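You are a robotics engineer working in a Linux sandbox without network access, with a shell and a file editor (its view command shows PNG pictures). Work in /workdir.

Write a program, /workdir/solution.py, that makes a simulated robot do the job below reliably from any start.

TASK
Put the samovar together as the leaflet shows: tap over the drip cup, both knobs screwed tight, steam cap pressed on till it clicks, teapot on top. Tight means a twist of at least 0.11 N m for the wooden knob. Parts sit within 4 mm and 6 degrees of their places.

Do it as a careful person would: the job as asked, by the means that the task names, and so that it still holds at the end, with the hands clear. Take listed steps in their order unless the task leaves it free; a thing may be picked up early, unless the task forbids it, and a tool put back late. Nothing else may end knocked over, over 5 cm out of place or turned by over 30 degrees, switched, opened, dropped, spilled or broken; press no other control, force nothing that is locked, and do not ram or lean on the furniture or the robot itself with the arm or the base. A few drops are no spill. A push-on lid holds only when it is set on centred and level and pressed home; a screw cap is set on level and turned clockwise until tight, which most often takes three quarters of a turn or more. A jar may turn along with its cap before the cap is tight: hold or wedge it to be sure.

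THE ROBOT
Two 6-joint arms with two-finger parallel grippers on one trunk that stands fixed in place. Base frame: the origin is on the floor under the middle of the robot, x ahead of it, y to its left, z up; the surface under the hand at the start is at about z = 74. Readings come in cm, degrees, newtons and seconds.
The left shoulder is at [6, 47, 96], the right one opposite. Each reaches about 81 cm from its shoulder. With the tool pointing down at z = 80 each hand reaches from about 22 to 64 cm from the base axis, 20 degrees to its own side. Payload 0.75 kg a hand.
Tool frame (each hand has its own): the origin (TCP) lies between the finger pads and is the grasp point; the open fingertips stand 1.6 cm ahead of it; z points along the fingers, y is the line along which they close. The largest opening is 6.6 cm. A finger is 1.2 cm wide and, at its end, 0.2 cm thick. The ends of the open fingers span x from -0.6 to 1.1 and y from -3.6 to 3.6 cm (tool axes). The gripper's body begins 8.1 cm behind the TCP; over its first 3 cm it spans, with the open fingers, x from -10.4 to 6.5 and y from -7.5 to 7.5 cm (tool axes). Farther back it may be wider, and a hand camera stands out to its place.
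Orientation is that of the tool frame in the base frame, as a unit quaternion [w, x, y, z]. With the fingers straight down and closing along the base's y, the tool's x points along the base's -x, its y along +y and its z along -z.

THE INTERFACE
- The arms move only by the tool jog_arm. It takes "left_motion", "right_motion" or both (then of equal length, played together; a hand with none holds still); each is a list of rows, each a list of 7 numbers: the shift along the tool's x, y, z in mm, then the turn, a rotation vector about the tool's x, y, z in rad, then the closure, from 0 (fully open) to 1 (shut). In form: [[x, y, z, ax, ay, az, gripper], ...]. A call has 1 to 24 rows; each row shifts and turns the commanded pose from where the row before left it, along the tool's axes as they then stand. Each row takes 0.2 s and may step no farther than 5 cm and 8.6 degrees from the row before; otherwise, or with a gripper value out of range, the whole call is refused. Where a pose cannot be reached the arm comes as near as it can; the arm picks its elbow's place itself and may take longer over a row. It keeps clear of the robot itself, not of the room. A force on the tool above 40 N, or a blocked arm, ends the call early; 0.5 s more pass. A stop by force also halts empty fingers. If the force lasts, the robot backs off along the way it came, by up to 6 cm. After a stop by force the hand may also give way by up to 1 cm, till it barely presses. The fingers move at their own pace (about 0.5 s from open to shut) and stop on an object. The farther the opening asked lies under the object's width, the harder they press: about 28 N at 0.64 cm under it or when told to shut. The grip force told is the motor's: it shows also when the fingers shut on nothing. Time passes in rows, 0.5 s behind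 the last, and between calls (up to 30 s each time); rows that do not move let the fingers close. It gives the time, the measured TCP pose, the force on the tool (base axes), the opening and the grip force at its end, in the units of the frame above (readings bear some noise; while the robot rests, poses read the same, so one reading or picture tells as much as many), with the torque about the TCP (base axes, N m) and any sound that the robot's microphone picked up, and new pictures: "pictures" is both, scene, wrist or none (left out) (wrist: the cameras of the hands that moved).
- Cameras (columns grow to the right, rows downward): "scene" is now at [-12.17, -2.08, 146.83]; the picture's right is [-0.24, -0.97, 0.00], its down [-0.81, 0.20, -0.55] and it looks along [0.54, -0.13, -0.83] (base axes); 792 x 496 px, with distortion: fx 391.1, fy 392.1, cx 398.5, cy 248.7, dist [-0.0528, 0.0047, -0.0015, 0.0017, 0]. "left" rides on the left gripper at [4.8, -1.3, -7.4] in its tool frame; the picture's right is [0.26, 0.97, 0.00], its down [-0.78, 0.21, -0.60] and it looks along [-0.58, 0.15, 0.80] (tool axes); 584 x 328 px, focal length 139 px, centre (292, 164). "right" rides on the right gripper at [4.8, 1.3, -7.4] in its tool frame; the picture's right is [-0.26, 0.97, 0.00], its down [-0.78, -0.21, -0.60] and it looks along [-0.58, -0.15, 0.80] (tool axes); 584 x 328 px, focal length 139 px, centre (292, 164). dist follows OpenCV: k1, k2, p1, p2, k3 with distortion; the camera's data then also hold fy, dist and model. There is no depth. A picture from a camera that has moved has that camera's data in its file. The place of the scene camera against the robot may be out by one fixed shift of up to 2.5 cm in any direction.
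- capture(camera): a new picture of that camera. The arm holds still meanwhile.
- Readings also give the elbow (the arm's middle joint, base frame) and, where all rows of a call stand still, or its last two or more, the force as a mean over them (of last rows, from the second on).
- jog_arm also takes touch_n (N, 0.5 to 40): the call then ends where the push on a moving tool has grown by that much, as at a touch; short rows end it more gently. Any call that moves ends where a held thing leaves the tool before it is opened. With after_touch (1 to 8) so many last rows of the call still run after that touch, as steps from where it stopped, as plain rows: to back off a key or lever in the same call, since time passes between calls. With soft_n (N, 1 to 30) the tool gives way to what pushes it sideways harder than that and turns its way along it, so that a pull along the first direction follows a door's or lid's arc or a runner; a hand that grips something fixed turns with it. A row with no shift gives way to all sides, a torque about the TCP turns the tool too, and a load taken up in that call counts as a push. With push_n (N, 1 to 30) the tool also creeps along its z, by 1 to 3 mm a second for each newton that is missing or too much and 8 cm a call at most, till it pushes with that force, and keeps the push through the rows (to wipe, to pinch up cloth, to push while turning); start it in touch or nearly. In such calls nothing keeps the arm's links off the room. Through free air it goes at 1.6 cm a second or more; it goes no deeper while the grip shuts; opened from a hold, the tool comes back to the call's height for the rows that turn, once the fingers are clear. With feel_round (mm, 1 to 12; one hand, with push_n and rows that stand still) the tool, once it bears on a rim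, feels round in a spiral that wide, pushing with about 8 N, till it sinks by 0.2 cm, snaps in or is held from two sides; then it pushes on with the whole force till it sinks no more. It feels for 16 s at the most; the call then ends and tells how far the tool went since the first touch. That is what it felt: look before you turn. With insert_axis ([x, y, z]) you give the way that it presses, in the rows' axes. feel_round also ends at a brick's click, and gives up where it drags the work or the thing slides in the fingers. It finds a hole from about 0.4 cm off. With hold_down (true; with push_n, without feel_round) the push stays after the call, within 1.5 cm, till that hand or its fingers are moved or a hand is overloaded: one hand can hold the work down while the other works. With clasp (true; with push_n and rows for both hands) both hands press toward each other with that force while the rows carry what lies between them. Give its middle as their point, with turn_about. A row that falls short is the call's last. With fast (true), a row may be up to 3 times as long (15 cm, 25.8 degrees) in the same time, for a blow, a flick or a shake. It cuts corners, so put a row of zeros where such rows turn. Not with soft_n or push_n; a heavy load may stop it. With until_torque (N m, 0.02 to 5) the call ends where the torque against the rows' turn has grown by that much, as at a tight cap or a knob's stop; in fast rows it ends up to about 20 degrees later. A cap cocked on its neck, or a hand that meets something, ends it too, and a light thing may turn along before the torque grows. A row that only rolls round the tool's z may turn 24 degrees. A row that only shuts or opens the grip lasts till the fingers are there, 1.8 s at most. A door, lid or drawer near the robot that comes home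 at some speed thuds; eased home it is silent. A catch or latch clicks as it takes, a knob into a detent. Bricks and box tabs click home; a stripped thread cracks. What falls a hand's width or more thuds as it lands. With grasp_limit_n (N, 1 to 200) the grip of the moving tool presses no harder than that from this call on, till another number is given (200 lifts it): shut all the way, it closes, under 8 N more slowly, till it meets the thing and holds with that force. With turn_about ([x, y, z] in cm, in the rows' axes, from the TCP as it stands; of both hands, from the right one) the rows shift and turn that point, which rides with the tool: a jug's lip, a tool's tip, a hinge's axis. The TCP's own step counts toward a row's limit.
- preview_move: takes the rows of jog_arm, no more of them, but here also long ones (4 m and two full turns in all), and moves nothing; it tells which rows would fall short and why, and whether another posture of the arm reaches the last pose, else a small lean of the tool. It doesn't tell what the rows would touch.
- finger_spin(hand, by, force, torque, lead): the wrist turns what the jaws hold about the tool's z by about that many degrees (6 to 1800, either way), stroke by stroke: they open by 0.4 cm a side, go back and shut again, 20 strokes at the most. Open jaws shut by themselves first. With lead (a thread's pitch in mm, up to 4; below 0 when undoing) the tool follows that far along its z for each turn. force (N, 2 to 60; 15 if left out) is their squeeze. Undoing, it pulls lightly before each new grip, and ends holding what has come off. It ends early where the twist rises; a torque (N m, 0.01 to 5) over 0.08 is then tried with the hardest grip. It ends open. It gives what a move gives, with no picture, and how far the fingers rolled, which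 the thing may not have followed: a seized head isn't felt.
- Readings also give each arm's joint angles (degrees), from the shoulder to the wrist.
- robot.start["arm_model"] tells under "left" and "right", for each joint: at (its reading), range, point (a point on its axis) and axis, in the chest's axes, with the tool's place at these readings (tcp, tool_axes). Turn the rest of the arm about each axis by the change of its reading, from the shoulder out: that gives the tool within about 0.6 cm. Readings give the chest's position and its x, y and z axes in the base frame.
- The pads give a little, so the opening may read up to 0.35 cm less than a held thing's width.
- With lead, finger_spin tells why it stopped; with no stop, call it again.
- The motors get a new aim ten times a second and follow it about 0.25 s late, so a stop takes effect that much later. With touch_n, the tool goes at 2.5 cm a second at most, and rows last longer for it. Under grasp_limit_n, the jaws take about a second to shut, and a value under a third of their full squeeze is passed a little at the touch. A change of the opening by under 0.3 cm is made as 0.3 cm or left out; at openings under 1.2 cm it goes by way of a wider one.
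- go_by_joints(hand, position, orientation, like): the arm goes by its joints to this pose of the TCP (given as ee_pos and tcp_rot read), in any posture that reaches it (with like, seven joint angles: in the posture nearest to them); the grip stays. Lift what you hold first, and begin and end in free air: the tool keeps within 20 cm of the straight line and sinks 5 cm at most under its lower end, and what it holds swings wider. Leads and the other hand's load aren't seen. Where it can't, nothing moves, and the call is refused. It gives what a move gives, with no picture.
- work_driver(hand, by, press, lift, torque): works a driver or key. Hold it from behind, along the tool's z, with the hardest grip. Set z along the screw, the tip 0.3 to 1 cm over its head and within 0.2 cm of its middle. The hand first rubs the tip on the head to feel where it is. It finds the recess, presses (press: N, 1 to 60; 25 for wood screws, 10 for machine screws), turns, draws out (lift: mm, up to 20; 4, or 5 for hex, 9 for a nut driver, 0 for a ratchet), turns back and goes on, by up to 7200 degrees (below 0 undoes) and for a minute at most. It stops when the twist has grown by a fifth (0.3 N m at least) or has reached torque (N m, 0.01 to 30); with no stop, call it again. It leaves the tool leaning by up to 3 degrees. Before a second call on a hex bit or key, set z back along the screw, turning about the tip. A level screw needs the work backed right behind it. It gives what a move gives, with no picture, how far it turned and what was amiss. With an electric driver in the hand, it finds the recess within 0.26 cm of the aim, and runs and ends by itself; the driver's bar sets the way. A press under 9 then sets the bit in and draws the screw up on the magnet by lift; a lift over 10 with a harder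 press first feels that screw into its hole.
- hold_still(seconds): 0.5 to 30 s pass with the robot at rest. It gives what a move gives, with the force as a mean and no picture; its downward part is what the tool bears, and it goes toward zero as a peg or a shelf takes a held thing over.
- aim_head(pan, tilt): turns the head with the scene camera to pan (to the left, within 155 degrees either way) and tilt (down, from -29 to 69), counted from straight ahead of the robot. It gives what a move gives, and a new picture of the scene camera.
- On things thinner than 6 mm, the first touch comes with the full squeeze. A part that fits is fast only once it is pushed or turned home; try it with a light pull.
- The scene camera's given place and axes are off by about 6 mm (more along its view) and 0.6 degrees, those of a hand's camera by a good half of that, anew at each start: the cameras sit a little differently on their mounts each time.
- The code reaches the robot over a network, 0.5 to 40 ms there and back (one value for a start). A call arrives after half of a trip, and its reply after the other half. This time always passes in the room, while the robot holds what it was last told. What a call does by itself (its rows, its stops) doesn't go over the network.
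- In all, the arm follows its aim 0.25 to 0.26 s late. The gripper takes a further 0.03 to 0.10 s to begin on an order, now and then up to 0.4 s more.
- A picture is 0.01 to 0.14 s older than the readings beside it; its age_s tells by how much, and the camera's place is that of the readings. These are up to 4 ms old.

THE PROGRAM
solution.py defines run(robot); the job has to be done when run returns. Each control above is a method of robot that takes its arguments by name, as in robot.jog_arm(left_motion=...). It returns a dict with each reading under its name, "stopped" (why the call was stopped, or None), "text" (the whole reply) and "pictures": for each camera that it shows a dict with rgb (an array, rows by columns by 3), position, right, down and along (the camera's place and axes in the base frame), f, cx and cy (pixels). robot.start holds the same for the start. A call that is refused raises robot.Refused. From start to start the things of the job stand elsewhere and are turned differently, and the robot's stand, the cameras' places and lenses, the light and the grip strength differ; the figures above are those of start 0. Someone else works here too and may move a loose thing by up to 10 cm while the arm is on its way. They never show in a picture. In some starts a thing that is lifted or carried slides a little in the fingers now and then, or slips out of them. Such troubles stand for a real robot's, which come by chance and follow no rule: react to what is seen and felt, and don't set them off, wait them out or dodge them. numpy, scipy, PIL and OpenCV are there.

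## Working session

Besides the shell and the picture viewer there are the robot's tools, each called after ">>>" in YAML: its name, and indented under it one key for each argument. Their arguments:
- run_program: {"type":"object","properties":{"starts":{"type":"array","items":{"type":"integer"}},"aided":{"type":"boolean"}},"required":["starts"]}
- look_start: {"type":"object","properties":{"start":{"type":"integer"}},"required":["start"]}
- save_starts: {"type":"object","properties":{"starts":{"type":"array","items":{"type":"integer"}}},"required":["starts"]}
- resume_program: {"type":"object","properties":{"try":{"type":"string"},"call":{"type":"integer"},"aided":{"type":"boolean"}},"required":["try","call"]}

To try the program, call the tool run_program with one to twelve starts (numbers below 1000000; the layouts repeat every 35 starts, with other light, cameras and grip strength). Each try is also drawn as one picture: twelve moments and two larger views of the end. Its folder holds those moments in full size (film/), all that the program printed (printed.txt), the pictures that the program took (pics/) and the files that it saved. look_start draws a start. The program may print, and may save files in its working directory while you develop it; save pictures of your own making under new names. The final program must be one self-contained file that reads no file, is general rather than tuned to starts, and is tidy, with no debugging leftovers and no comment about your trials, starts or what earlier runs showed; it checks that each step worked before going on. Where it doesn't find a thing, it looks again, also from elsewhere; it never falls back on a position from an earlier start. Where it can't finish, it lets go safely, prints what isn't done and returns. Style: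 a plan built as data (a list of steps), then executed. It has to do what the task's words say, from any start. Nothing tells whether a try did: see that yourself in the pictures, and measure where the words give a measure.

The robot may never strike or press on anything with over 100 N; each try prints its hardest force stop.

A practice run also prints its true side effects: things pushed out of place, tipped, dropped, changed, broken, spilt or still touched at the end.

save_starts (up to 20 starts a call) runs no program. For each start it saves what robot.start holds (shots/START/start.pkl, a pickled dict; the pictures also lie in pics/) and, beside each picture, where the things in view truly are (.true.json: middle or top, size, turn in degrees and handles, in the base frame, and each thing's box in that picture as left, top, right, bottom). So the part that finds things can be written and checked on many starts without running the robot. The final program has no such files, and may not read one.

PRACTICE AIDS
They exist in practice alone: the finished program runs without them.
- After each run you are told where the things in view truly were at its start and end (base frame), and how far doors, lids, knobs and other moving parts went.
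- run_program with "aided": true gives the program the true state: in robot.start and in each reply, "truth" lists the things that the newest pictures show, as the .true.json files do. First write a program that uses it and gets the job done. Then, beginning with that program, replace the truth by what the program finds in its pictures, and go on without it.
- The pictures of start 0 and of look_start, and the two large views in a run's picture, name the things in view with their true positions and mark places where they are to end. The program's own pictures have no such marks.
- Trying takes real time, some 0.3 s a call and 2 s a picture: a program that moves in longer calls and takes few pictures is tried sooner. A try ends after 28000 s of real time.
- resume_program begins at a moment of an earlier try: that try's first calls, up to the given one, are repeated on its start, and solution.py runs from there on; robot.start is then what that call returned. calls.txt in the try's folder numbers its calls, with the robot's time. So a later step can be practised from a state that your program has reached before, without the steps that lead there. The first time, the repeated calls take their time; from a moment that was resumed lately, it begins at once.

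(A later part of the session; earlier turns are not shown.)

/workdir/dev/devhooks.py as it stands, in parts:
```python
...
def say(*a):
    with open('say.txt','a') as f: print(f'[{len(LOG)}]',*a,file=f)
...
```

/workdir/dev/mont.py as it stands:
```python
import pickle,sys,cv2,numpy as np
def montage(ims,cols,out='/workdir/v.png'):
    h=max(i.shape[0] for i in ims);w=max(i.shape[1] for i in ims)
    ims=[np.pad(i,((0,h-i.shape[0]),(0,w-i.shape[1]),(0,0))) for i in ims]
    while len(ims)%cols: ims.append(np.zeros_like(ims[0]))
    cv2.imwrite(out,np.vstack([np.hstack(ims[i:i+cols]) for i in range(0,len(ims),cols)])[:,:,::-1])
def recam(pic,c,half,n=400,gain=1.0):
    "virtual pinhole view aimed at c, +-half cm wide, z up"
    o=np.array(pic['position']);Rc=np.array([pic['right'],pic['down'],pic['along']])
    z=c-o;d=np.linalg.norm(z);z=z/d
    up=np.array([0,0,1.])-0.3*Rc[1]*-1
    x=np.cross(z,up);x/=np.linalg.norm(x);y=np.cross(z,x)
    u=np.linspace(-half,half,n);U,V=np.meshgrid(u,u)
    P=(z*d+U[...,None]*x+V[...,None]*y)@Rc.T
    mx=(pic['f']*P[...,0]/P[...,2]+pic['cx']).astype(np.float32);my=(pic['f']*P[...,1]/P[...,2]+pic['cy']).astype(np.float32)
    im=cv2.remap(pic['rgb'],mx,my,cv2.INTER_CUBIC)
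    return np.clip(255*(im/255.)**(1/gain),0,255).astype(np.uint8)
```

```bash
cd /workdir; ls runs | tail -30; cat dev/lib.py dev/fin.py dev/sw.py
```

```text
024_start75
025_start72
026_start72
027_start101
027_start102
027_start103
027_start104
027_start105
027_start106
027_start108
027_start109
027_start110
027_start111
027_start113
027_start117
028_start109
029_start111
030_start111
031_start142
031_start147
031_start149
031_start150
031_start151
031_start153
031_start154
031_start155
031_start156
031_start158
031_start159
031_start173
import glob,sys
for f in sorted(glob.glob('/workdir/dev/src/*.py'))+['/workdir/dev/devhooks.py']: exec(compile(open(f).read(),f,'exec'))
from mont import montage
def say(*a): pass
SH={n:(KNOB if n=='knob' else PARTS[n].shape) for n in TN.values()}
def load(run):
    d=glob.glob(f'/workdir/runs/{run}*')[0];return pickle.load(open(d+'/log.pkl','rb'))
def mask(p,tool,w):
    for hull, side in itertools.product(FINGER_HULLS, (1, -1)):
        c=apply(tool,(np.array(hull)+Y*w/2)*[1,side,1]);cv2.fillConvexPoly(p.free,cv2.convexHull(np.clip(p.project(c),-3e3,3e3).astype(np.int32)),0)
    p.free=cv2.erode(p.free,np.ones((5,5)));p.free[285:]=0
def truecam(r,h,P0,mount,skip=()):
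    p=Picture(r['pictures'][h],P0.copy());mask(p,P0@inv(mount),r[h+'_width'])
    A=[(SH[TN[t['name']]],tpose(t),t) for t in r['truth'] if t['name'] in TN]
    T=[(s,g) for s,g,t in A if t['tilt'] in (0,92) and norm(g[:3,3]-P0[:3,3])<60 and TN[t['name']] not in skip]
    def marks():
        L=[placed_marks(p,s,g,[(a,b) for a,b,_ in A if b is not g]) for s,g in T];return [np.concatenate(x) for x in zip(*L)]
    if not T or len(marks()[0])<60: return None
    for reach,blur in ((9,2.5),(7,2.),(5,1.5),(4,1.5),(3,1.),(2,.7),(1.5,.7),(1.5,.7)):
        P,px,nr,ti=marks();off,pl=edge_offsets(p,px,nr,ti,reach,blur);J=-pixel_slopes(p,P,nr,p.pose[:3,3]);e=off*.4
        for _ in range(5):
            w=pl/(1+(e/(.3*reach))**2)**2;H=J.T*w@J+np.diag([1,1,1,300,300,300]);d=np.linalg.solve(H,J.T*w@off);e=off-J@d
        p.pose=nudge(p.pose,d)
    return p.pose,(pl*np.exp(-(e/.8)**2)).mean(),len(P),H
def mounts(LOGV,start):
    r=pickle.load(open(f'/workdir/shots/{start%35}/start.pkl','rb'))
    M={}
    for i,name,camera,cp,pose,_,_,_ in LOGV:
        if name in HANDS: M[name]=inv(pose)@cp
    return M
# fin.py RUN: final true misfits from the last truth in the log
exec(open('lib.py').read())
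for d in sorted(glob.glob('/workdir/runs/'+sys.argv[1]+'*')):
    try: L,V=pickle.load(open(d+'/log.pkl','rb'))
    except: continue
    T={}
    for l in L[-60:]:
        if l:
            for t in l[2].get('truth',[]): T[t['name']]=t
    P={TN[n]:(tpose(t),t) for n,t in T.items() if n in TN};out=[]
    for n,on in (('urn','foot'),('tap key','urn'),('ring lid','urn'),('crown','ring lid'),('teapot','crown'),('teapot','urn'),('teapot lid','teapot')):
        if n in P and on in P:
            o=inv(P[on][0])@P[n][0];s=STEPS[n].seat
            out.append(f"{n[-6:]}/{on[-4:]} {norm(o[:2,3]-s[:2]):.2f} z{o[2,3]-s[2]:.1f} y{heading(o[:3,0]):.0f} t{P[n][1]['tilt']}")
    print(d[-3:],' | '.join(out))
import glob,re,sys
import numpy as np
for d in sorted(glob.glob('/workdir/runs/'+sys.argv[1]+'_*')):
    try: T=open(d+'/say.txt').read().split('\n')
    except: continue
    for i,l in enumerate(T):
        m=re.match(r'\[(\d+)\]\s+spot (.{11}) ok  d(\d+) sh([\d.]+) n(\d+)/(\d+) sur\S+ \[([^]]*)\] \[([^]]*)\] (?:true-fit \[([^]]*)\] yaw (\S+) tilt (\S+))?',l)
        if m and i and re.match(r'\[%s\]\s+spot %s BAD'%(m[1],m[2]),T[i-1]) and 'steam' not in l:
            prev=[x for x in T[max(0,i-12):i] if x.startswith('[%s]'%m[1]) and m[2] in x and 'spot' in x]
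            tf=re.search(r'true-fit \[([^]]*)\]',prev[0])
            print(d[-8:],m[1],m[2],'d',m[3],'sh',re.search(r'sh(\S+)',prev[0])[1],m[4],'n',m[6],'tries',len(prev),np.array(m[7].split(),float),np.array(m[8].split(),float).round(),'tf0',tf and ' '.join(tf[1].split()),'tf',m[9] and ' '.join(m[9].split()),'tilt',m[11])
```

```bash
cd /workdir/runs; for s in 147 173; do echo == $s; grep -n "LEG urn" -A60 031_start$s/say.txt | grep -v "inch\|pins\|locate\|twin\|dip " | grep "urn\|LEG\|TROUBLE\|STOP\|settled\|poke\|sunk\|down" | cut -c1-230 | head -32; done
```

```text
== 147
321:[217] LEG urn left cost 4.2 True [51. 23. 74.] -> [36.  2. 79.] yaw -81 lean 0 tilt 30
323-[222]     spot urn         ok  d42 sh0.60 n262/266 sur0.4 [ 0.02 -0.01  0.05] [-0.3  0.  -0.3] true-fit [-0.1   0.22 -0.07] yaw 1 tilt 0
326-[227]     spot urn         ok  d28 sh0.74 n247/249 sur0.3 [-0.03 -0.11 -0.01] [ 0.2  0.1 -0. ] true-fit [-0.04  0.32 -0.01] yaw 0 tilt 0
330-[229]     spot urn         ok  d25 sh0.68 n227/227 sur0.6 [-0.02 -0.09  0.05] [-0.2  0.2 -0.1] true-fit [-0.03  0.32 -0.07] yaw 0 tilt 0
337-[233]   pick urn left miss [-0.02 -0.    0.11 -0.   -0.   -0.  ] [-15.86  31.93  78.72 -31.54  69.79  99.88] TRUE z [74.0, 91.8] c [50.9, 27.4, 82.9] tilt 0 yaw -176.0 belief-err [ 0.03 -0.24  0.03]
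339-[238]     spot urn         ok  d22 sh0.55 n193/194 sur0.2 [ 0.02 -0.12  0.05] [-0.4 -0.1 -0. ] true-fit [0.02 0.32 0.03] yaw 1 tilt 1
342-[243]     spot urn         BAD d22 sh0.38 n188/194 sur26.2 [ 2.36 -0.4   0.2 ] [-1.3 -8.6 -0.4] true-fit [-0.9   0.43 -0.83] yaw 1 tilt 11
343-[243]     spot urn         BAD d23 sh0.49 n183/194 sur9.9 [ 2.96 -0.43  0.24] [ -1.5 -11.1   0.1] true-fit [-1.5   0.46 -0.87] yaw 0 tilt 11
344-[243]     spot urn         BAD d23 sh0.50 n183/194 sur1.9 [ 2.98 -0.43  0.25] [ -1.6 -11.2   0. ] true-fit [-1.52  0.47 -0.88] yaw 1 tilt 11
345-[243] UNSEEN in hand urn
346-[245]     spot urn         BAD d22 sh0.46 n181/194 sur24.6 [ 2.37 -0.36  0.22] [-1.2 -9.3  0.2] true-fit [-1.21  0.53 -0.8 ] yaw 1 tilt 10
347-[245]     spot urn         BAD d22 sh0.52 n185/194 sur7.6 [ 2.63 -0.39  0.22] [-1.4 -9.9 -0. ] true-fit [-1.47  0.57 -0.8 ] yaw 1 tilt 10
348-[245]     spot urn         BAD d22 sh0.52 n183/194 sur1.4 [ 2.64 -0.39  0.22] [ -1.4 -10.   -0.1] true-fit [-1.49  0.57 -0.8 ] yaw 1 tilt 10
349-[245] UNSEEN in hand urn
362-[258]   settled [ 0.23 -0.31  1.61 -0.64 -1.26 -0.71] TRUE z [78.2, 101.6] c [33.8, 1.2, 89.9] tilt 11 yaw -82.0 belief-err [-1.21 -0.16 -0.04]
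375-[270]   poke [0. 0.] [ 0.52 -0.26 -0.05  0.84 -1.27 -1.  ] TRUE z [78.8, 101.0] c [34.0, 0.9, 89.9] tilt 9 yaw -82.0 belief-err [-1.12  0.2  -1.7 ]
376-[270]   sunk 0.85
377-[270]   down [ 0.52 -0.26 -0.05  0.84 -1.27 -1.  ]
379-[274]     spot urn         BAD d24 sh0.08 n217/232 sur1.2 [-0.21  0.52 -0.38] [-0.9 -1.3 -0. ] true-fit [ 4.13 -1.22  2.28] yaw 0 tilt 10
380-[274]     spot urn         BAD d23 sh0.09 n195/232 sur5.4 [1.16 2.24 0.87] [-0.7 -0.6 -1.2] true-fit [ 2.77 -2.94  1.03] yaw 2 tilt 10
381-[274] UNCONFIRMED urn
== 173
491:[349] LEG urn left cost 4.3 True [64. 41. 74.] -> [39. 12. 79.] yaw 97 lean 1 tilt 39
496-[356]     spot urn         ok  d27 sh0.69 n185/188 sur0.8 [ 0.   -0.14  0.19] [-0.1 -0.2  0.6] true-fit [-0.15  0.24 -0.19] yaw -2 tilt 0
497-[358]     spot urn         ok  d24 sh0.66 n177/178 sur0.2 [-0.   -0.01  0.04] [ 0.1 -0.2  0.1] true-fit [-0.1   0.13 -0.05] yaw -2 tilt 0
501-[362]   pick urn left miss [-0.08  0.06 -0.15  0.    0.    0.  ] [ -9.52  26.51  91.71  27.87  26.52 -42.94] TRUE z [74.0, 91.8] c [61.2, 44.0, 82.9] tilt 0 yaw -141.0 belief-err [ 0.09 -0.12  0.02]
503-[367]     spot urn         ok  d21 sh0.59 n198/186 sur0.4 [-0.04 -0.01  0.  ] [ 0.1 -0.1 -2.3] true-fit [ 0.04  0.13 -0.12] yaw 1 tilt 0
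505-[372]     spot urn         BAD d21 sh0.17 n122/125 sur5.1 [-0.09 -0.09 -0.45] [-0.8  0.1  0.3] true-fit [-0.36 -0.83  0.06] yaw -6 tilt 6
506-[372]     spot urn         BAD d22 sh0.43 n130/125 sur6.3 [-0.65 -1.86 -0.09] [-6.7  2.3  1.5] true-fit [ 0.2   0.94 -0.3 ] yaw -7 tilt 6
507-[372]     spot urn         BAD d22 sh0.43 n134/125 sur0.2 [-0.68 -1.9  -0.08] [-6.8  2.4  0.3] true-fit [ 0.23  0.98 -0.31] yaw -6 tilt 6
508-[372] UNSEEN in hand urn
509-[374]     spot urn         BAD d21 sh0.24 n140/127 sur4.8 [-0.29 -0.82 -0.17] [-1.6  0.3  0.6] true-fit [-0.08  0.26 -0.14] yaw -8 tilt 5
510-[374]     spot urn         BAD d22 sh0.42 n135/127 sur2.0 [-0.53 -1.38 -0.14] [-4.8  1.7  0.3] true-fit [ 0.15  0.82 -0.17] yaw -8 tilt 5
511-[374]     spot urn         BAD d22 sh0.42 n133/127 sur1.0 [-0.51 -1.37 -0.15] [-4.8  1.6  0.7] true-fit [ 0.13  0.81 -0.17] yaw -8 tilt 5
512-[374] UNSEEN in hand urn
525-[387]   settled [ 0.32  0.12  1.3   0.43 -0.25 -0.54] TRUE z [79.7, 100.5] c [42.6, 10.5, 90.1] tilt 5 yaw 84.0 belief-err [ 0.59  0.98 -0.55]
539-[400]   poke [0. 0.] [-0.11 -0.56 -0.09  0.34  1.88 -0.38] TRUE z [80.2, 99.8] c [42.7, 10.1, 90.0] tilt 3 yaw 85.0 belief-err [ 0.07  0.77 -1.84]
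540-[400]   sunk 0.89
541-[400]   down [-0.11 -0.56 -0.09  0.34  1.88 -0.38]
543-[404]     spot urn         BAD d26 sh0.15 n184/192 sur1.8 [-0.03  0.05 -0.51] [-2.   3.2  0.2] true-fit [ -0.82 -13.05  -5.85] yaw -27 tilt 42
547-[404]     spot urn         BAD d26 sh0.17 n189/193 sur2.1 [ 1.01 -0.15 -0.97] [-2.3  2.   7.3] true-fit [ -1.8  -12.84  -5.37] yaw -34 tilt 42
548-[404] UNCONFIRMED urn
550-[407]     spot urn         BAD d86 sh0.06 n268/268 sur1.1 [-0.21  0.09 -0.33] [ 1.3 -2.6 -0. ] true-fit [ -0.59 -13.08  -6.02] yaw -27 tilt 42
```

```bash
cd /workdir/runs; for s in 173 151 155; do echo == $s; grep "spot foot\|LEG urn\|SLIDE\|STEP urn\|STEP tap\|misfit urn\|yaw doubt urn\|placed urn\|dragged" 031_start$s/say.txt | sed 's/\[ */[/g; s/  */ /g' | cut -c1-170 | awk '/STEP tap/{exit} {print}' | tail -22; done
```

```text
== 173
[528] spot foot ok d37 sh0.79 n226/227 sur1.0 [-0.08 0.05 0.1 ] [0.1 0.4 0.2] true-fit [0.22 0.03 -0.06] yaw 0 tilt 0
[530] spot foot ok d39 sh0.75 n223/221 sur0.7 [0.09 0.06 0.09] [0.1 0.3 0. ] true-fit [0.06 0.02 -0.05] yaw 0 tilt 0
[533] spot foot BAD d52 sh0.14 n172/172 sur0.6 [-0.2 0.21 0.17] [0.2 -0. 0.2] true-fit [0.35 -0.13 -0.13] yaw 0 tilt 0
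[535] spot foot BAD d55 sh0.21 n163/166 sur0.2 [-0.11 0.02 0.06] [0. 0. 0.2] true-fit [0.26 0.06 -0.02] yaw 0 tilt 0
[538] spot foot ok d33 sh0.73 n260/261 sur0.3 [0. -0.04 0.03] [-0.4 -0.1 0.1] true-fit [0.15 0.12 0.01] yaw 0 tilt 0
[541] spot foot ok d40 sh0.81 n190/190 sur0.1 [0.02 0.03 0.04] [-0.1 0. -0.1] true-fit [0.12 0.05 -0. ] yaw 0 tilt 0
[545] spot foot ok d36 sh0.77 n277/277 sur0.6 [0.01 0.05 -0.08] [0.2 0.4 -0.1] true-fit [0.14 0.03 0.12] yaw 0 tilt 0
[548] spot foot ok d39 sh0.64 n276/274 sur0.7 [-0.13 -0.11 0.04] [-0.3 -0.2 0.1] true-fit [0.28 0.19 -0.01] yaw 0 tilt 0
[555] spot foot ok d54 sh0.74 n110/110 sur0.3 [0.05 0.06 0.02] [0. -0. 0.3] true-fit [0.1 0.02 0.01] yaw -0 tilt 0
[562] spot foot ok d41 sh0.61 n186/184 sur0.6 [-0.08 -0.06 -0.09] [-0.5 0.3 0.2] true-fit [0.23 0.14 0.13] yaw 0 tilt 0
[562] STEP urn t 1180.7
[565] spot foot ok d91 sh0.66 n293/293 sur0.1 [0.01 -0. 0.01] [-0.2 -0.1 0. ] true-fit [0.14 0.08 0.03] yaw 0 tilt 0
[567] spot foot ok d37 sh0.79 n226/225 sur1.1 [-0.03 0.08 0.12] [0.3 0.3 0.1] true-fit [0.18 0.01 -0.08] yaw 0 tilt 0
[569] spot foot ok d39 sh0.78 n217/219 sur0.8 [0.05 0.02 0.13] [0.1 0.3 0. ] true-fit [0.1 0.06 -0.09] yaw 0 tilt 0
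[572] spot foot BAD d52 sh0.14 n172/171 sur0.6 [-0.26 0.15 0.08] [0.1 0. 0.2] true-fit [0.41 -0.08 -0.04] yaw 0 tilt 0
[574] spot foot BAD d55 sh0.20 n166/167 sur0.2 [-0.06 0.01 0.05] [0.2 0. 0.1] true-fit [0.22 0.06 -0.01] yaw 0 tilt 0
[577] spot foot ok d33 sh0.72 n266/267 sur0.1 [0.04 -0.02 0.01] [-0.2 -0.1 0.1] true-fit [0.11 0.09 0.02] yaw 0 tilt 0
[580] spot foot ok d40 sh0.82 n189/189 sur0.1 [0.05 -0.02 0.02] [-0.1 -0. 0.1] true-fit [0.1 0.09 0.02] yaw 0 tilt 0
[584] spot foot ok d36 sh0.76 n276/276 sur0.4 [0.01 0.02 -0.09] [0.2 0.3 -0.1] true-fit [0.14 0.05 0.12] yaw 0 tilt 0
[587] spot foot ok d39 sh0.63 n274/271 sur0.6 [-0.1 -0.13 0.04] [-0.3 -0.2 -0. ] true-fit [0.25 0.21 0. ] yaw 0 tilt 0
[594] spot foot ok d54 sh0.76 n109/109 sur0.3 [-0.03 0.09 0.04] [0.1 0.2 0.2] true-fit [0.18 -0.02 -0. ] yaw 0 tilt 0
[601] spot foot ok d41 sh0.63 n185/184 sur0.6 [-0.06 -0.05 -0.07] [-0.4 0.3 0.2] true-fit [0.22 0.13 0.11] yaw 0 tilt 0
== 151
[169] spot foot ok d17 sh0.70 n199/197 sur0.2 [-0.04 -0.01 -0.02] [0.1 0.1 0.1] true-fit [0.08 0.14 0.04] yaw -0 tilt 0
[181] spot foot ok d20 sh0.71 n194/194 sur0.5 [0.09 0.04 -0.16] [-0.1 -0.1 -2.6] true-fit [0.02 0.12 0.17] yaw 0 tilt 0
[181] dragged [-0.35 0.58 -0.02 0.01 -0.03 -2.2 ] TRUE z [74.0, 80.2] c [31.8, 0.9, 77.1] tilt 0 yaw -92.0 belief-err [-0.04 -0.12 -0.03]
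[201] spot foot ok d18 sh0.73 n137/138 sur0.5 [0.07 -0.09 -0.01] [-0.3 -0.4 -0.1] true-fit [-0.03 0.22 0.05] yaw 1 tilt 0
[203] spot foot ok d17 sh0.71 n134/131 sur0.5 [0. -0.01 0.01] [-0.1 -0.4 0.1] true-fit [0.02 0.14 0.02] yaw 0 tilt 0
[220] spot foot ok d17 sh0.67 n148/147 sur0.4 [0.04 -0.04 0.02] [-0.3 -0.4 0. ] true-fit [-0.03 0.18 0. ] yaw 0 tilt 0
[227] spot foot ok d27 sh0.79 n70/69 sur1.2 [-0.05 0.02 -0.04] [0.4 -0.6 -0.2] true-fit [0.06 0.13 0.07] yaw 1 tilt 0
[231] spot foot ok d19 sh0.79 n66/66 sur0.1 [0. 0.01 -0.04] [0. 0.1 0.2] true-fit [0.02 0.14 0.07] yaw 0 tilt 0
[233] spot foot ok d16 sh0.92 n44/44 sur0.3 [-0.03 -0.06 0.01] [0. 0.2 -0. ] true-fit [0.05 0.18 0.02] yaw 0 tilt 0
[240] spot foot ok d17 sh0.83 n49/49 sur0.2 [-0.05 -0. 0.03] [0. 0.2 0.1] true-fit [0.08 0.13 0.01] yaw 0 tilt 0
[243] spot foot ok d19 sh0.69 n123/124 sur1.7 [0.11 0.07 -0.15] [0.2 -0.7 -0.2] true-fit [-0.07 0.06 0.19] yaw 1 tilt 0
[245] spot foot ok d17 sh0.72 n129/129 sur1.2 [0.03 0.04 -0.07] [0.4 -0.4 -0.2] true-fit [0.02 0.07 0.12] yaw 1 tilt 0
[259] spot foot ok d19 sh0.72 n184/183 sur0.8 [0.01 0.02 -0.09] [0.3 -0.3 0. ] true-fit [0.04 0.09 0.14] yaw 0 tilt 0
[259] STEP urn t 457.9
[259] LEG urn left cost 2.1 True [47. 34. 74.] -> [38. 1. 79.] yaw -92 lean 0 tilt 40
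[264] spot foot ok d28 sh0.66 n87/88 sur0.4 [-0.05 -0.01 0.05] [-0.1 0.4 0. ] true-fit [0.08 0.13 0.01] yaw 0 tilt 0
[267] spot foot ok d50 sh0.71 n262/261 sur1.6 [0.04 0.11 -0.13] [-0.5 0.1 0.1] true-fit [-0.02 0.01 0.18] yaw 0 tilt 0
[269] spot foot ok d49 sh0.59 n171/171 sur0.4 [0.03 -0.04 0.09] [0.1 -0.1 -0. ] true-fit [-0. 0.15 -0.03] yaw 0 tilt 0
[295] placed urn [-0.09 0.16 0.19 0.18 0.03 -0.34] TRUE z [79.4, 97.2] c [33.9, 0.9, 88.3] tilt 0 yaw -93.0 belief-err [-0.13 0.04 0.14]
[295] yaw doubt urn 1.5159493722080655
[298] spot foot ok d88 sh0.79 n102/102 sur0.6 [-0.07 -0. -0.03] [0.1 -0.1 0.1] true-fit [0.09 0.11 0.08] yaw 0 tilt 0
[298] misfit urn [-0.08 -0.01 0.09 0.06 0.17 -0.14] TRUE z [79.4, 97.2] c [33.9, 0.9, 88.3] tilt 0 yaw -93.0 belief-err [-0.05 -0.04 0.03]
== 155
[128] spot foot ok d16 sh0.95 n32/32 sur0.4 [-0. 0.06 -0.01] [-0.1 -0. 0.2] true-fit [-0.28 -0.41 0.01] yaw -0 tilt 0
[138] spot foot ok d18 sh0.92 n49/47 sur1.2 [0.03 0. -0.12] [0.4 0.2 0.2] true-fit [-0.31 -0.35 0.13] yaw -0 tilt 0
[138] SLIDE foot right cost 0.2 True [51.83 -6.77 73.99] yaw 96 -> [30. 2. 73.99] yaw 96 tilt 10
[144] spot foot ok d21 sh0.71 n201/199 sur1.6 [-0.16 0.07 -0.04] [0. 1. -0.] true-fit [-0.14 -0.42 0.05] yaw -0 tilt 0
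[146] spot foot ok d18 sh0.72 n180/179 sur1.3 [-0.05 0.02 -0.07] [-0.1 0.7 0. ] true-fit [-0.27 -0.37 0.08] yaw -0 tilt 0
[161] spot foot ok d20 sh0.72 n190/188 sur2.2 [0.21 -0.23 0.01] [0.3 1.1 -1.8] true-fit [-0.11 -0.3 -0. ] yaw -0 tilt 0
[161] dragged [-0.28 -0.11 -0. 0.01 0.19 -1.98] TRUE z [74.0, 80.2] c [35.3, 2.1, 77.1] tilt 0 yaw 94.0 belief-err [0.31 0.2 -0.01]
[179] spot foot ok d19 sh0.68 n182/189 sur1.1 [-0.05 0.13 -0. ] [0.4 -0.6 -0.1] true-fit [-0.26 -0.28 0.01] yaw -0 tilt 0
[181] spot foot ok d18 sh0.67 n175/175 sur0.3 [0.02 0.01 -0.01] [0.2 -0.2 0. ] true-fit [-0.34 -0.17 0.03] yaw -0 tilt 0
[197] spot foot ok d17 sh0.65 n187/184 sur0.9 [0.03 0.05 -0.04] [0.6 -0.3 -0. ] true-fit [-0.34 -0.21 0.05] yaw -0 tilt 0
[201] spot foot ok d32 sh0.81 n88/89 sur0.5 [-0.08 -0.09 -0.02] [-0.2 0.3 0.4] true-fit [-0.24 -0.09 0.03] yaw -0 tilt 0
[203] spot foot ok d31 sh0.82 n42/42 sur0.2 [-0.07 -0. 0.01] [0. 0.1 0.2] true-fit [-0.23 -0.16 0. ] yaw -0 tilt 0
[209] spot foot ok d31 sh0.66 n97/97 sur0.2 [-0.03 -0.03 -0.02] [0.1 0.2 0.3] true-fit [-0.26 -0.14 0.03] yaw -0 tilt 0
[213] spot foot ok d20 sh0.83 n136/143 sur0.6 [-0.12 -0.07 -0.03] [-0. 0.5 -0.1] true-fit [-0.16 -0.1 0.04] yaw -0 tilt 0
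[215] spot foot ok d18 sh0.80 n147/147 sur0.4 [-0.04 0. -0.05] [0.1 0.3 -0.2] true-fit [-0.25 -0.16 0.07] yaw 0 tilt 0
[229] spot foot ok d20 sh0.82 n178/180 sur0.5 [-0.02 -0.03 -0.04] [-0. 0.4 -0.3] true-fit [-0.28 -0.13 0.06] yaw 0 tilt 0
[229] STEP urn t 392.4
[229] LEG urn left cost 0.8 True [52. 36. 74.] -> [30. 2. 79.] yaw 94 lean 0 tilt 20
[234] spot foot ok d30 sh0.64 n257/255 sur0.4 [0.09 0.06 0.01] [0. -0.4 0. ] true-fit [-0.39 -0.22 0.02] yaw -0 tilt 0
[267] placed urn [0.03 0.13 -0.08 -0.12 -0.04 0.16] TRUE z [79.4, 97.2] c [33.1, 2.1, 88.3] tilt 0 yaw 94.0 belief-err [0.43 0.13 -0.1 ]
[267] yaw doubt urn 0.38644912351304334
[267] misfit urn [0.13 -0.04 -0.08 -0.04 0.12 0.16] TRUE z [79.4, 97.2] c [33.1, 2.1, 88.3] tilt 0 yaw 94.0 belief-err [0.43 0.13 -0.1 ]
```

```bash
cd /workdir/dev; cat > g.sh <<'E'
#!/bin/bash
# g.sh RUN a b [spot regex] [exclude regex]: compact log between calls a and b
f=$(ls -d /workdir/runs/$1*|head -1)/say.txt
awk -v a=$2 -v b=$3 -v sp="${4:-NOPE}" -v ex="${5:-inch|dip |pins|locate|  find|twin|TURN|sprang|  drag |opened|  width|SOUND|  press}" '{n=substr($1,2)+0} n>=a&&n<=b{ if ($2=="spot") {if ($0~sp) print} else if ($0!~ex) print}' $f | sed 's/\[ */[/g; s/  */ /g; s/ \]/]/g; s/true-fit/tf/; s/belief-err/be/; s/TRUE z \[[^]]*\]/T/' | cut -c1-${W:-175}
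E
chmod +x g.sh; ./g.sh 031_start151 296 2000 NOPE "inch|dip |pins|locate|  find|twin|TURN|sprang|  drag |opened|  width|SOUND|  press|settled|poke|sunk|hooked|in hand|  down|pick" | head -70
```

```text
[298] misfit urn [-0.08 -0.01 0.09 0.06 0.17 -0.14] T c [33.9, 0.9, 88.3] tilt 0 yaw -93.0 be [-0.05 -0.04 0.03]
[298] STEP tap key t 523.8
[298] LEG tap key left cost 1.8 True [30. 43. 74.] -> [25. 1. 83.] yaw 87 lean 0 tilt 0
[331] placed tap key [0.02 -0.07 0.02 0.26 0.14 -0.14] T c [25.4, 1.2, 86.7] tilt 0 yaw 88.0 be [0.06 -0.16 -0.05]
[331] yaw doubt tap key 0.867792205464755
[331] misfit tap key [0.07 0.02 0.02 0.4 0.24 178.93] T c [25.4, 1.2, 86.7] tilt 0 yaw 88.0 be [0.06 -0.16 -0.05]
[331] STEP ring lid t 567.3
[331] LEG ring lid right cost 1.4 True [52. -25. 74.] -> [38. 1. 92.] yaw -92 lean 0 tilt 20
[383] placed ring lid [0.01 -0.14 0.06 0.26 -0.1 0.08] T c [37.7, 0.6, 93.5] tilt 0 yaw -92.0 be [-0.04 -0.09 0.01]
[383] yaw doubt ring lid 0.41494096469163944
[383] misfit ring lid [0.14 0.02 0.06 0.09 0.26 0.08] T c [37.7, 0.6, 93.5] tilt 0 yaw -92.0 be [-0.04 -0.09 0.01]
[383] STEP first knob t 644.6
[383] LEG first knob right cost 0.4 True [52. -55. 74.] -> [37. -6. 93.] yaw -92 lean 0 tilt 0
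[515] placed first knob [0. 0. -0.61 -0. -0. -0.] T c [37.4, -5.5, 94.6] tilt 0 yaw 72.0 be [-0.2 -0.12 -0.05]
[515] yaw doubt urn 0.8491297510632736
[515] misfit urn [0. 0.06 0.01 0.15 -0.13 -0.44] T c [34.0, 0.8, 88.3] tilt 0 yaw -93.0 be [-0.1 -0.01 -0.06]
[515] yaw doubt tap key 0.8573036488747402
[515] misfit tap key [0.06 0.03 0.01 0.29 0.28 178.89] T c [25.5, 1.3, 86.7] tilt 0 yaw 87.0 be [-0.04 -0.14 -0.1]
[515] yaw doubt ring lid 0.8935501085753399
[515] misfit ring lid [0.06 0.08 0.04 0.1 0.39 -1.93] T c [37.9, 0.7, 93.5] tilt 0 yaw -95.0 be [-0.18 -0.14 -0.02]
[515] STEP second knob t 810.1
[515] LEG second knob left cost 0.4 True [45. 51. 74.] -> [38. 7. 93.] yaw 25 lean 0 tilt 0
[649] placed second knob [-0.01 -0. -0.61 0.36 0.23 -119.38] T c [38.5, 6.8, 94.6] tilt 0 yaw -156.0 be [0.14 -0.06 -0.03]
[649] yaw doubt urn 0.49819336784327384
[649] misfit urn [0.02 0.03 0.01 0.12 -0.05 -1.84] T c [33.9, 0.9, 88.3] tilt 0 yaw -94.0 be [-0.03 -0.04 -0.06]
[649] yaw doubt tap key 0.8103657940493081
[649] misfit tap key [0.05 0.02 0.01 0.2 0.2 179.01] T c [25.4, 1.5, 86.7] tilt 0 yaw 86.0 be [0.04 -0.03 -0.09]
[649] yaw doubt ring lid 0.5467759402344826
[649] misfit ring lid [-0.01 0.02 0.03 -0.07 0.19 -5.12] T c [37.5, 0.6, 93.5] tilt 0 yaw -99.0 be [0.13 0.02 -0.03]
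[649] SLIDE ring lid left cost 0.9 True [37.63 0.62 91.76] yaw -99 -> [37.63 0.62 91.76] yaw -94 tilt 10
[668] dragged [0.17 -0.11 -0.03 -0.14 0.26 12.33] T c [37.8, 0.5, 93.5] tilt 0 yaw -81.0 be [0.02 0.02 -0.07]
[668] yaw doubt ring lid 0.4200752074233459
[668] misfit ring lid [0.08 0.18 -0.01 -0.29 0.04 12.33] T c [37.8, 0.5, 93.5] tilt 0 yaw -81.0 be [0.02 0.02 -0.07]
[668] SLIDE ring lid left cost 0.9 True [37.78 0.53 91.73] yaw -82 -> [37.78 0.53 91.73] yaw -94 tilt 10
[685] dragged [-0.16 0.11 -0. -0.22 -0.19 14.66] T c [37.6, 0.7, 93.5] tilt 0 yaw -79.0 be [0.02 -0.06 -0.07]
[685] yaw doubt ring lid 0.4431487280704902
[685] misfit ring lid [-0.02 -0.03 -0.01 -0.07 -0.14 14.65] T c [37.6, 0.7, 93.5] tilt 0 yaw -79.0 be [0.02 -0.06 -0.07]
[685] SLIDE ring lid left cost 0.9 True [37.63 0.63 91.74] yaw -79 -> [37.63 0.63 91.74] yaw -94 tilt 10
[701] dragged [-0.04 -0.09 -0.04 0.32 -0.14 0.04] T c [37.6, 0.6, 93.5] tilt 0 yaw -94.0 be [-0.02 -0.04 -0.11]
[701] yaw doubt ring lid 0.45452435520959933
[701] misfit ring lid [0.07 -0.05 -0.05 -0.01 0.19 0.04] T c [37.6, 0.6, 93.5] tilt 0 yaw -94.0 be [-0.02 -0.04 -0.11]
[701] STEP steam cap t 1057.2
[701] LEG steam cap left cost 3.5 True [51. 6. 74.] -> [32. 1. 93.] yaw 71 lean 0 tilt 30
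[748] placed steam cap [-0. -0. -0. 0.84 -0.27 -164.15] T c [31.8, 0.9, 93.9] tilt 0 yaw 79.0 be [0.02 0. -0.16]
[748] yaw doubt urn 1.8899470227171342
[753] misfit urn [0.03 0.03 0. 0.1 -0.11 -3.79] T c [34.0, 1.6, 88.3] tilt 0 yaw -104.0 be [-0.01 -0.1 -0.06]
[753] SLIDE urn left cost 1.1 True [37.67 0.58 79.34] yaw -96 -> [37.67 0.58 79.34] yaw -92 tilt 15
[771] dragged [0.04 0.07 0.01 -0.14 0.05 -1.67] T c [34.1, 1.5, 88.3] tilt 0 yaw -102.0 be [-0.1 -0.06 -0.06]
[771] yaw doubt urn 0.566612673264047
[771] misfit urn [-0.05 0.06 0.01 0.04 -0.24 -1.67] T c [34.1, 1.5, 88.3] tilt 0 yaw -102.0 be [-0.1 -0.06 -0.06]
[771] yaw doubt tap key 0.7970141951649803
[771] misfit tap key [0.01 -0.01 0.01 -0.03 0.01 178.95] T c [25.7, 3.2, 86.7] tilt 0 yaw 88.0 be [-0.24 -1.67 -0.07]
[771] yaw doubt ring lid 0.500430664007539
[771] misfit ring lid [0.06 -0.03 -0.05 0.13 0.09 3.13] T c [37.7, 0.7, 93.5] tilt 0 yaw -91.0 be [-0.05 -0.06 -0.11]
[771] STEP crown t 1172.5
[771] LEG crown right cost 0.7 True [52. -42. 74.] -> [38. 1. 95.] yaw -31 lean 0 tilt 10
[812] placed crown [0.03 0.1 -0.1 0.02 -0.02 0.] T c [37.7, 0.8, 97.4] tilt 0 yaw 165.0 be [-0.06 -0.08 -0.15]
[812] yaw doubt crown 1.841185235818392
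[812] misfit crown [-0.1 0.02 -0.1 0.03 0.01 59.69] T c [37.7, 0.8, 97.4] tilt 0 yaw 165.0 be [-0.06 -0.08 -0.15]
[812] STEP teapot t 1227.3
[812] LEG teapot right cost 0.9 True [37. -53. 74.] -> [38. 1. 98.] yaw -91 lean 0 tilt 30
[850] placed teapot [0.05 0.08 0.07 0.57 -0.92 0.12] T c [37.8, 0.9, 102.3] tilt 0 yaw -91.0 be [-0.15 -0.18 -0.02]
[850] yaw doubt teapot 1.8753863454094206
[854] misfit teapot [-0.08 0.03 0.08 0.82 0.39 0.26] T c [37.8, 0.9, 102.3] tilt 0 yaw -91.0 be [-0.16 -0.17 -0.]
[854] STEP teapot lid t 1291.9
[854] LEG teapot lid right cost 1.5 True [35. -37. 74.] -> [38. 1. 106.] yaw -166 lean 0 tilt 30
[886] placed teapot lid [0.68 0.11 1.62 0.53 0.07 0.] T c [37.8, 1.1, 107.2] tilt 0 yaw 158.0 be [0.55 -0.11 1.67]
[886] yaw doubt teapot lid 6.27908250959704
[886] misfit teapot lid [-0.11 0.69 1.62 -0.41 0.4 -74.61] T c [37.8, 1.1, 107.2] tilt 0 yaw 158.0 be [0.55 -0.11 1.67]
[886] LEG teapot lid left cost 1.4 True [38. 1. 107.] -> [38. 1. 106.] yaw -166 lean 0 tilt 30
```

```bash
cd /workdir/dev; cat src/40_vision.py
```

```text
# ---------------------------------------------------------------- vision

ROUNDS = ((5, 1.5), (3, 1.), (2, .7), (1.5, .7), (1.5, .7))  # pixels of reach and blur in each round of a fit


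class Picture:
    """A camera's picture with the camera's pose (x right, y down, z along)."""

    def __init__(self, data, pose=None):
        self.rgb = np.asarray(data['rgb'], np.float32)
        self.focal = np.array([data['f'], data.get('fy', data['f'])])
        self.centre = np.array([data['cx'], data['cy']], float)
        self.dist = np.array(data.get('dist', np.zeros(5)), float)
        if pose is None:
            pose = np.eye(4)
            pose[:3, :3] = Rotation.from_matrix(np.c_[data['right'], data['down'], data['along']]).as_matrix()
            pose[:3, 3] = data['position']
        self.pose = pose
        self.free = np.ones(self.rgb.shape[:2], np.uint8)
        self.blurred, self.camera = {}, None

    def project(self, points):
        local = (points - self.pose[:3, 3]) @ self.pose[:3, :3]
        flat = local[..., :2] / np.maximum(local[..., 2:], .05)
        if self.dist.any():
            k1, k2, p1, p2, k3 = self.dist
            x, y = np.moveaxis(np.clip(flat, -2, 2), -1, 0)
            square = x * x + y * y
            gain = 1 + square * (k1 + square * (k2 + square * k3))
            flat = np.stack([x * gain + 2 * p1 * x * y + p2 * (square + 2 * x * x),
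                             y * gain + 2 * p2 * x * y + p1 * (square + 2 * y * y)], -1)
        return flat * self.focal + self.centre - .5

    def on_level(self, pixels, z):
        """Where the rays through pixels meet the level z."""
        pixels = np.asarray(pixels, float).reshape(-1, 1, 2)
        flat = cv2.undistortPoints((pixels + .5 - self.centre) / self.focal, np.eye(3), self.dist)[:, 0]
        rays = np.c_[flat, np.ones(len(flat))] @ self.pose[:3, :3].T
        return self.pose[:3, 3] + rays * (z - self.pose[2, 3]) / np.minimum(rays[:, 2:], -1e-3)

    def sees(self, pixels):
        height, width = self.free.shape
        column, row = np.moveaxis(np.rint(np.clip(pixels, -9, 9999)).astype(int), -1, 0)
        inside = (column > 1) & (column < width - 2) & (row > 1) & (row < height - 2)
        return inside & (self.free[row * inside, column * inside] > 0)

    def colours(self, pixels, blur):
        if blur not in self.blurred:
            self.blurred[blur] = cv2.GaussianBlur(self.rgb, (0, 0), blur)
        grid = pixels.reshape(-1, pixels.shape[-2], 2).astype(np.float32)
        pieces = [cv2.remap(self.blurred[blur], grid[i:i + 30000], None, cv2.INTER_LINEAR,
                            borderMode=cv2.BORDER_REPLICATE) for i in range(0, len(grid), 30000)]
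        return np.vstack(pieces).reshape(pixels.shape[:-1] + (3,))

    def response(self, pixels, normals, tints, blur):
        """How strongly the picture shows each mark at pixels (mark, trial, 2)."""
        reach = normals[:, None] * max(blur, .9)
        weights = TINTS[tints][:, None]
        inner, outer = ((self.colours(pixels + sign * reach, blur) * weights).sum(-1) for sign in (-1, 1))
        out = np.where(tints[:, None] == EITHER, abs(inner - outer), inner - outer)
        thin = tints >= LINE
        if thin.any():
            inner, middle, outer = ((self.colours(pixels[thin] + k * reach[thin], blur) * weights[thin]).sum(-1)
                                    for k in (-1.7, 0, 1.7))
            out[thin] = (inner + outer - 2 * middle - .5 * abs(inner - outer)) * blur * 1.5
        return out


def placed_marks(picture, shape, pose, screens=()):
    """A shape's marks that should show: base points, pixels, outward normals in the picture and tints."""
    eye = apply(inv(pose), picture.pose[None, :3, 3])[0]
    marks = shape.marks(eye)
    marks = marks[((eye - marks[:, :3]) * marks[:, 9:12]).sum(1) >= 0]
    marks = marks[~hidden(marks[:, :3], eye, shape.opaque)]
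    points = apply(pose, marks[:, :3])
    pixels = picture.project(points)
    keep = picture.sees(pixels)
    for other, other_pose in screens:
        back = inv(other_pose)
        keep &= ~hidden(apply(back, points), apply(back, picture.pose[None, :3, 3])[0], other.screen)
    marks, points, pixels = marks[keep], points[keep], pixels[keep]
    along, outward = (picture.project(points + .02 * marks[:, k:k + 3] @ pose[:3, :3].T) - pixels for k in (3, 6))
    normals = unit(along[:, ::-1] * [1, -1])
    normals *= np.where((normals * outward).sum(1) < 0, -1, 1)[:, None]
    return points, pixels, normals, marks[:, 12].astype(int)


def edge_offsets(picture, pixels, normals, tints, reach, blur):
    """How far along its normal each mark's edge lies, in pixels, and how plain it is (0 to 1)."""
    trials = np.arange(-reach - .5, reach + .6, .5)
    strength = picture.response(pixels[:, None] + normals[:, None] * trials[:, None], normals, tints, blur)
    peak = (strength[:, 1:-1] >= strength[:, :-2]) & (strength[:, 1:-1] > strength[:, 2:])
    merit = np.where(peak, strength[:, 1:-1], 0) * np.exp(-(trials[1:-1] / reach) ** 2)
    best = merit.argmax(1) + 1
    before, top, after = (strength[np.arange(len(best)), best + k] for k in (-1, 0, 1))
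    offsets = trials[best] + .25 * np.clip((before - after) / np.minimum(before - 2 * top + after, -1e-6), -2, 2)
    return offsets, np.clip((top - 3) / 9, 0, 1) * (merit.max(1) > 0)


def pixel_slopes(picture, points, normals, origin):
    """How each mark moves along its normal for a nudge of the part about origin."""
    pixels = picture.project(points)
    slopes = np.stack([((picture.project(points + .01 * axis) - pixels) * normals).sum(1) / .01
                       for axis in np.eye(3)], 1)
    return np.hstack([slopes, np.cross(points - origin, slopes)])


def refine(picture, shape, pose, prior, doubt, screens=(), rounds=ROUNDS):
    """Fit a shape to the picture's edges, starting at pose and held by a prior with covariance doubt.

    Returns the pose, the picture's information about it, the share of marks found and their number.
    """
    stiffness = inv(doubt)
    for reach, blur in rounds:
        points, pixels, normals, tints = placed_marks(picture, shape, pose, screens)
        if len(points) < 8:
            return pose, np.zeros((6, 6)), 0., 0
        offsets, plain = edge_offsets(picture, pixels, normals, tints, reach, blur)
        slopes = pixel_slopes(picture, points, normals, pose[:3, 3])
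        pull, step, misses = between(pose, prior), np.zeros(6), offsets * .4
        for _ in range(5):
            weights = plain / (1 + (misses / (.3 * reach)) ** 2) ** 2 / (.5 + .1 * reach ** 2)
            information = slopes.T * weights @ slopes
            step = np.linalg.solve(information + stiffness, slopes.T * weights @ offsets + stiffness @ pull)
            misses = offsets - slopes @ step
        pose = nudge(pose, step)
    found = plain * np.exp(-(misses / .8) ** 2)
    return pose, information, found.mean(), len(points)

def best_turn(picture, shape, pose, swing, screens=()):
    """The pose, turned about its own axis by up to swing degrees, whose marks show best, and whether plainly so."""
    def votes_for(turned):
        _, pixels, normals, tints = placed_marks(picture, shape, turned, screens)
        return (np.tanh(picture.response(pixels[:, None], normals, tints, .7) / 15) - .25).sum() if len(pixels) else 0

    yaws = np.arange(-swing, swing, 1.2)
    votes = np.array([votes_for(turned) for turned in pose @ turn(Z, yaws)])
    best = yaws[votes.argmax()]
    return pose @ turn(Z, best), votes.max() > max(7, votes[abs(wrap(yaws - best)) > 4].max() + 5)


def search(picture, shape, guess, span, yaws=(0,), screens=(), depths=(-.9, 0, .9), count=5):
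    """The best few poses of a shape among shifts across the view within span of guess, turns and depths."""
    sight = guess[:3, 3] + shape.height * guess[:3, 2] - picture.pose[:3, 3]
    pitch = 1.6 * norm(sight) / picture.focal[0]
    steps = np.arange(-np.ceil(span / pitch), np.ceil(span / pitch) + 1) * pitch
    across = unit(np.cross(picture.pose[:3, 1], sight))
    shifts = (steps[:, None, None] * across + steps[:, None] * np.cross(unit(sight), across)).reshape(-1, 3)
    found = []
    for yaw, depth in itertools.product(yaws, depths):
        pose = nudge(guess, np.r_[depth * unit(sight), 0, 0, np.radians(yaw)])
        points, _, normals, tints = placed_marks(picture, shape, pose, screens)
        if len(points) < 8:
            continue
        pick = slice(None, None, len(points) // 120 + 1)
        pixels = picture.project(points[pick, None] + shifts)
        merit = np.tanh(picture.response(pixels, normals[pick], tints[pick], 1.5) / 20) * picture.sees(pixels)
        merit = merit.mean(0).reshape(len(steps), -1).astype(np.float32)
        peaks = np.flatnonzero(merit == cv2.dilate(merit, np.ones((5, 5))))
        found += [(merit.flat[k], shift(shifts[k]) @ pose) for k in peaks[np.argsort(-merit.flat[peaks])[:3]]]
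    return [pose for _, pose in sorted(found, key=lambda item: -item[0])[:count]]
```

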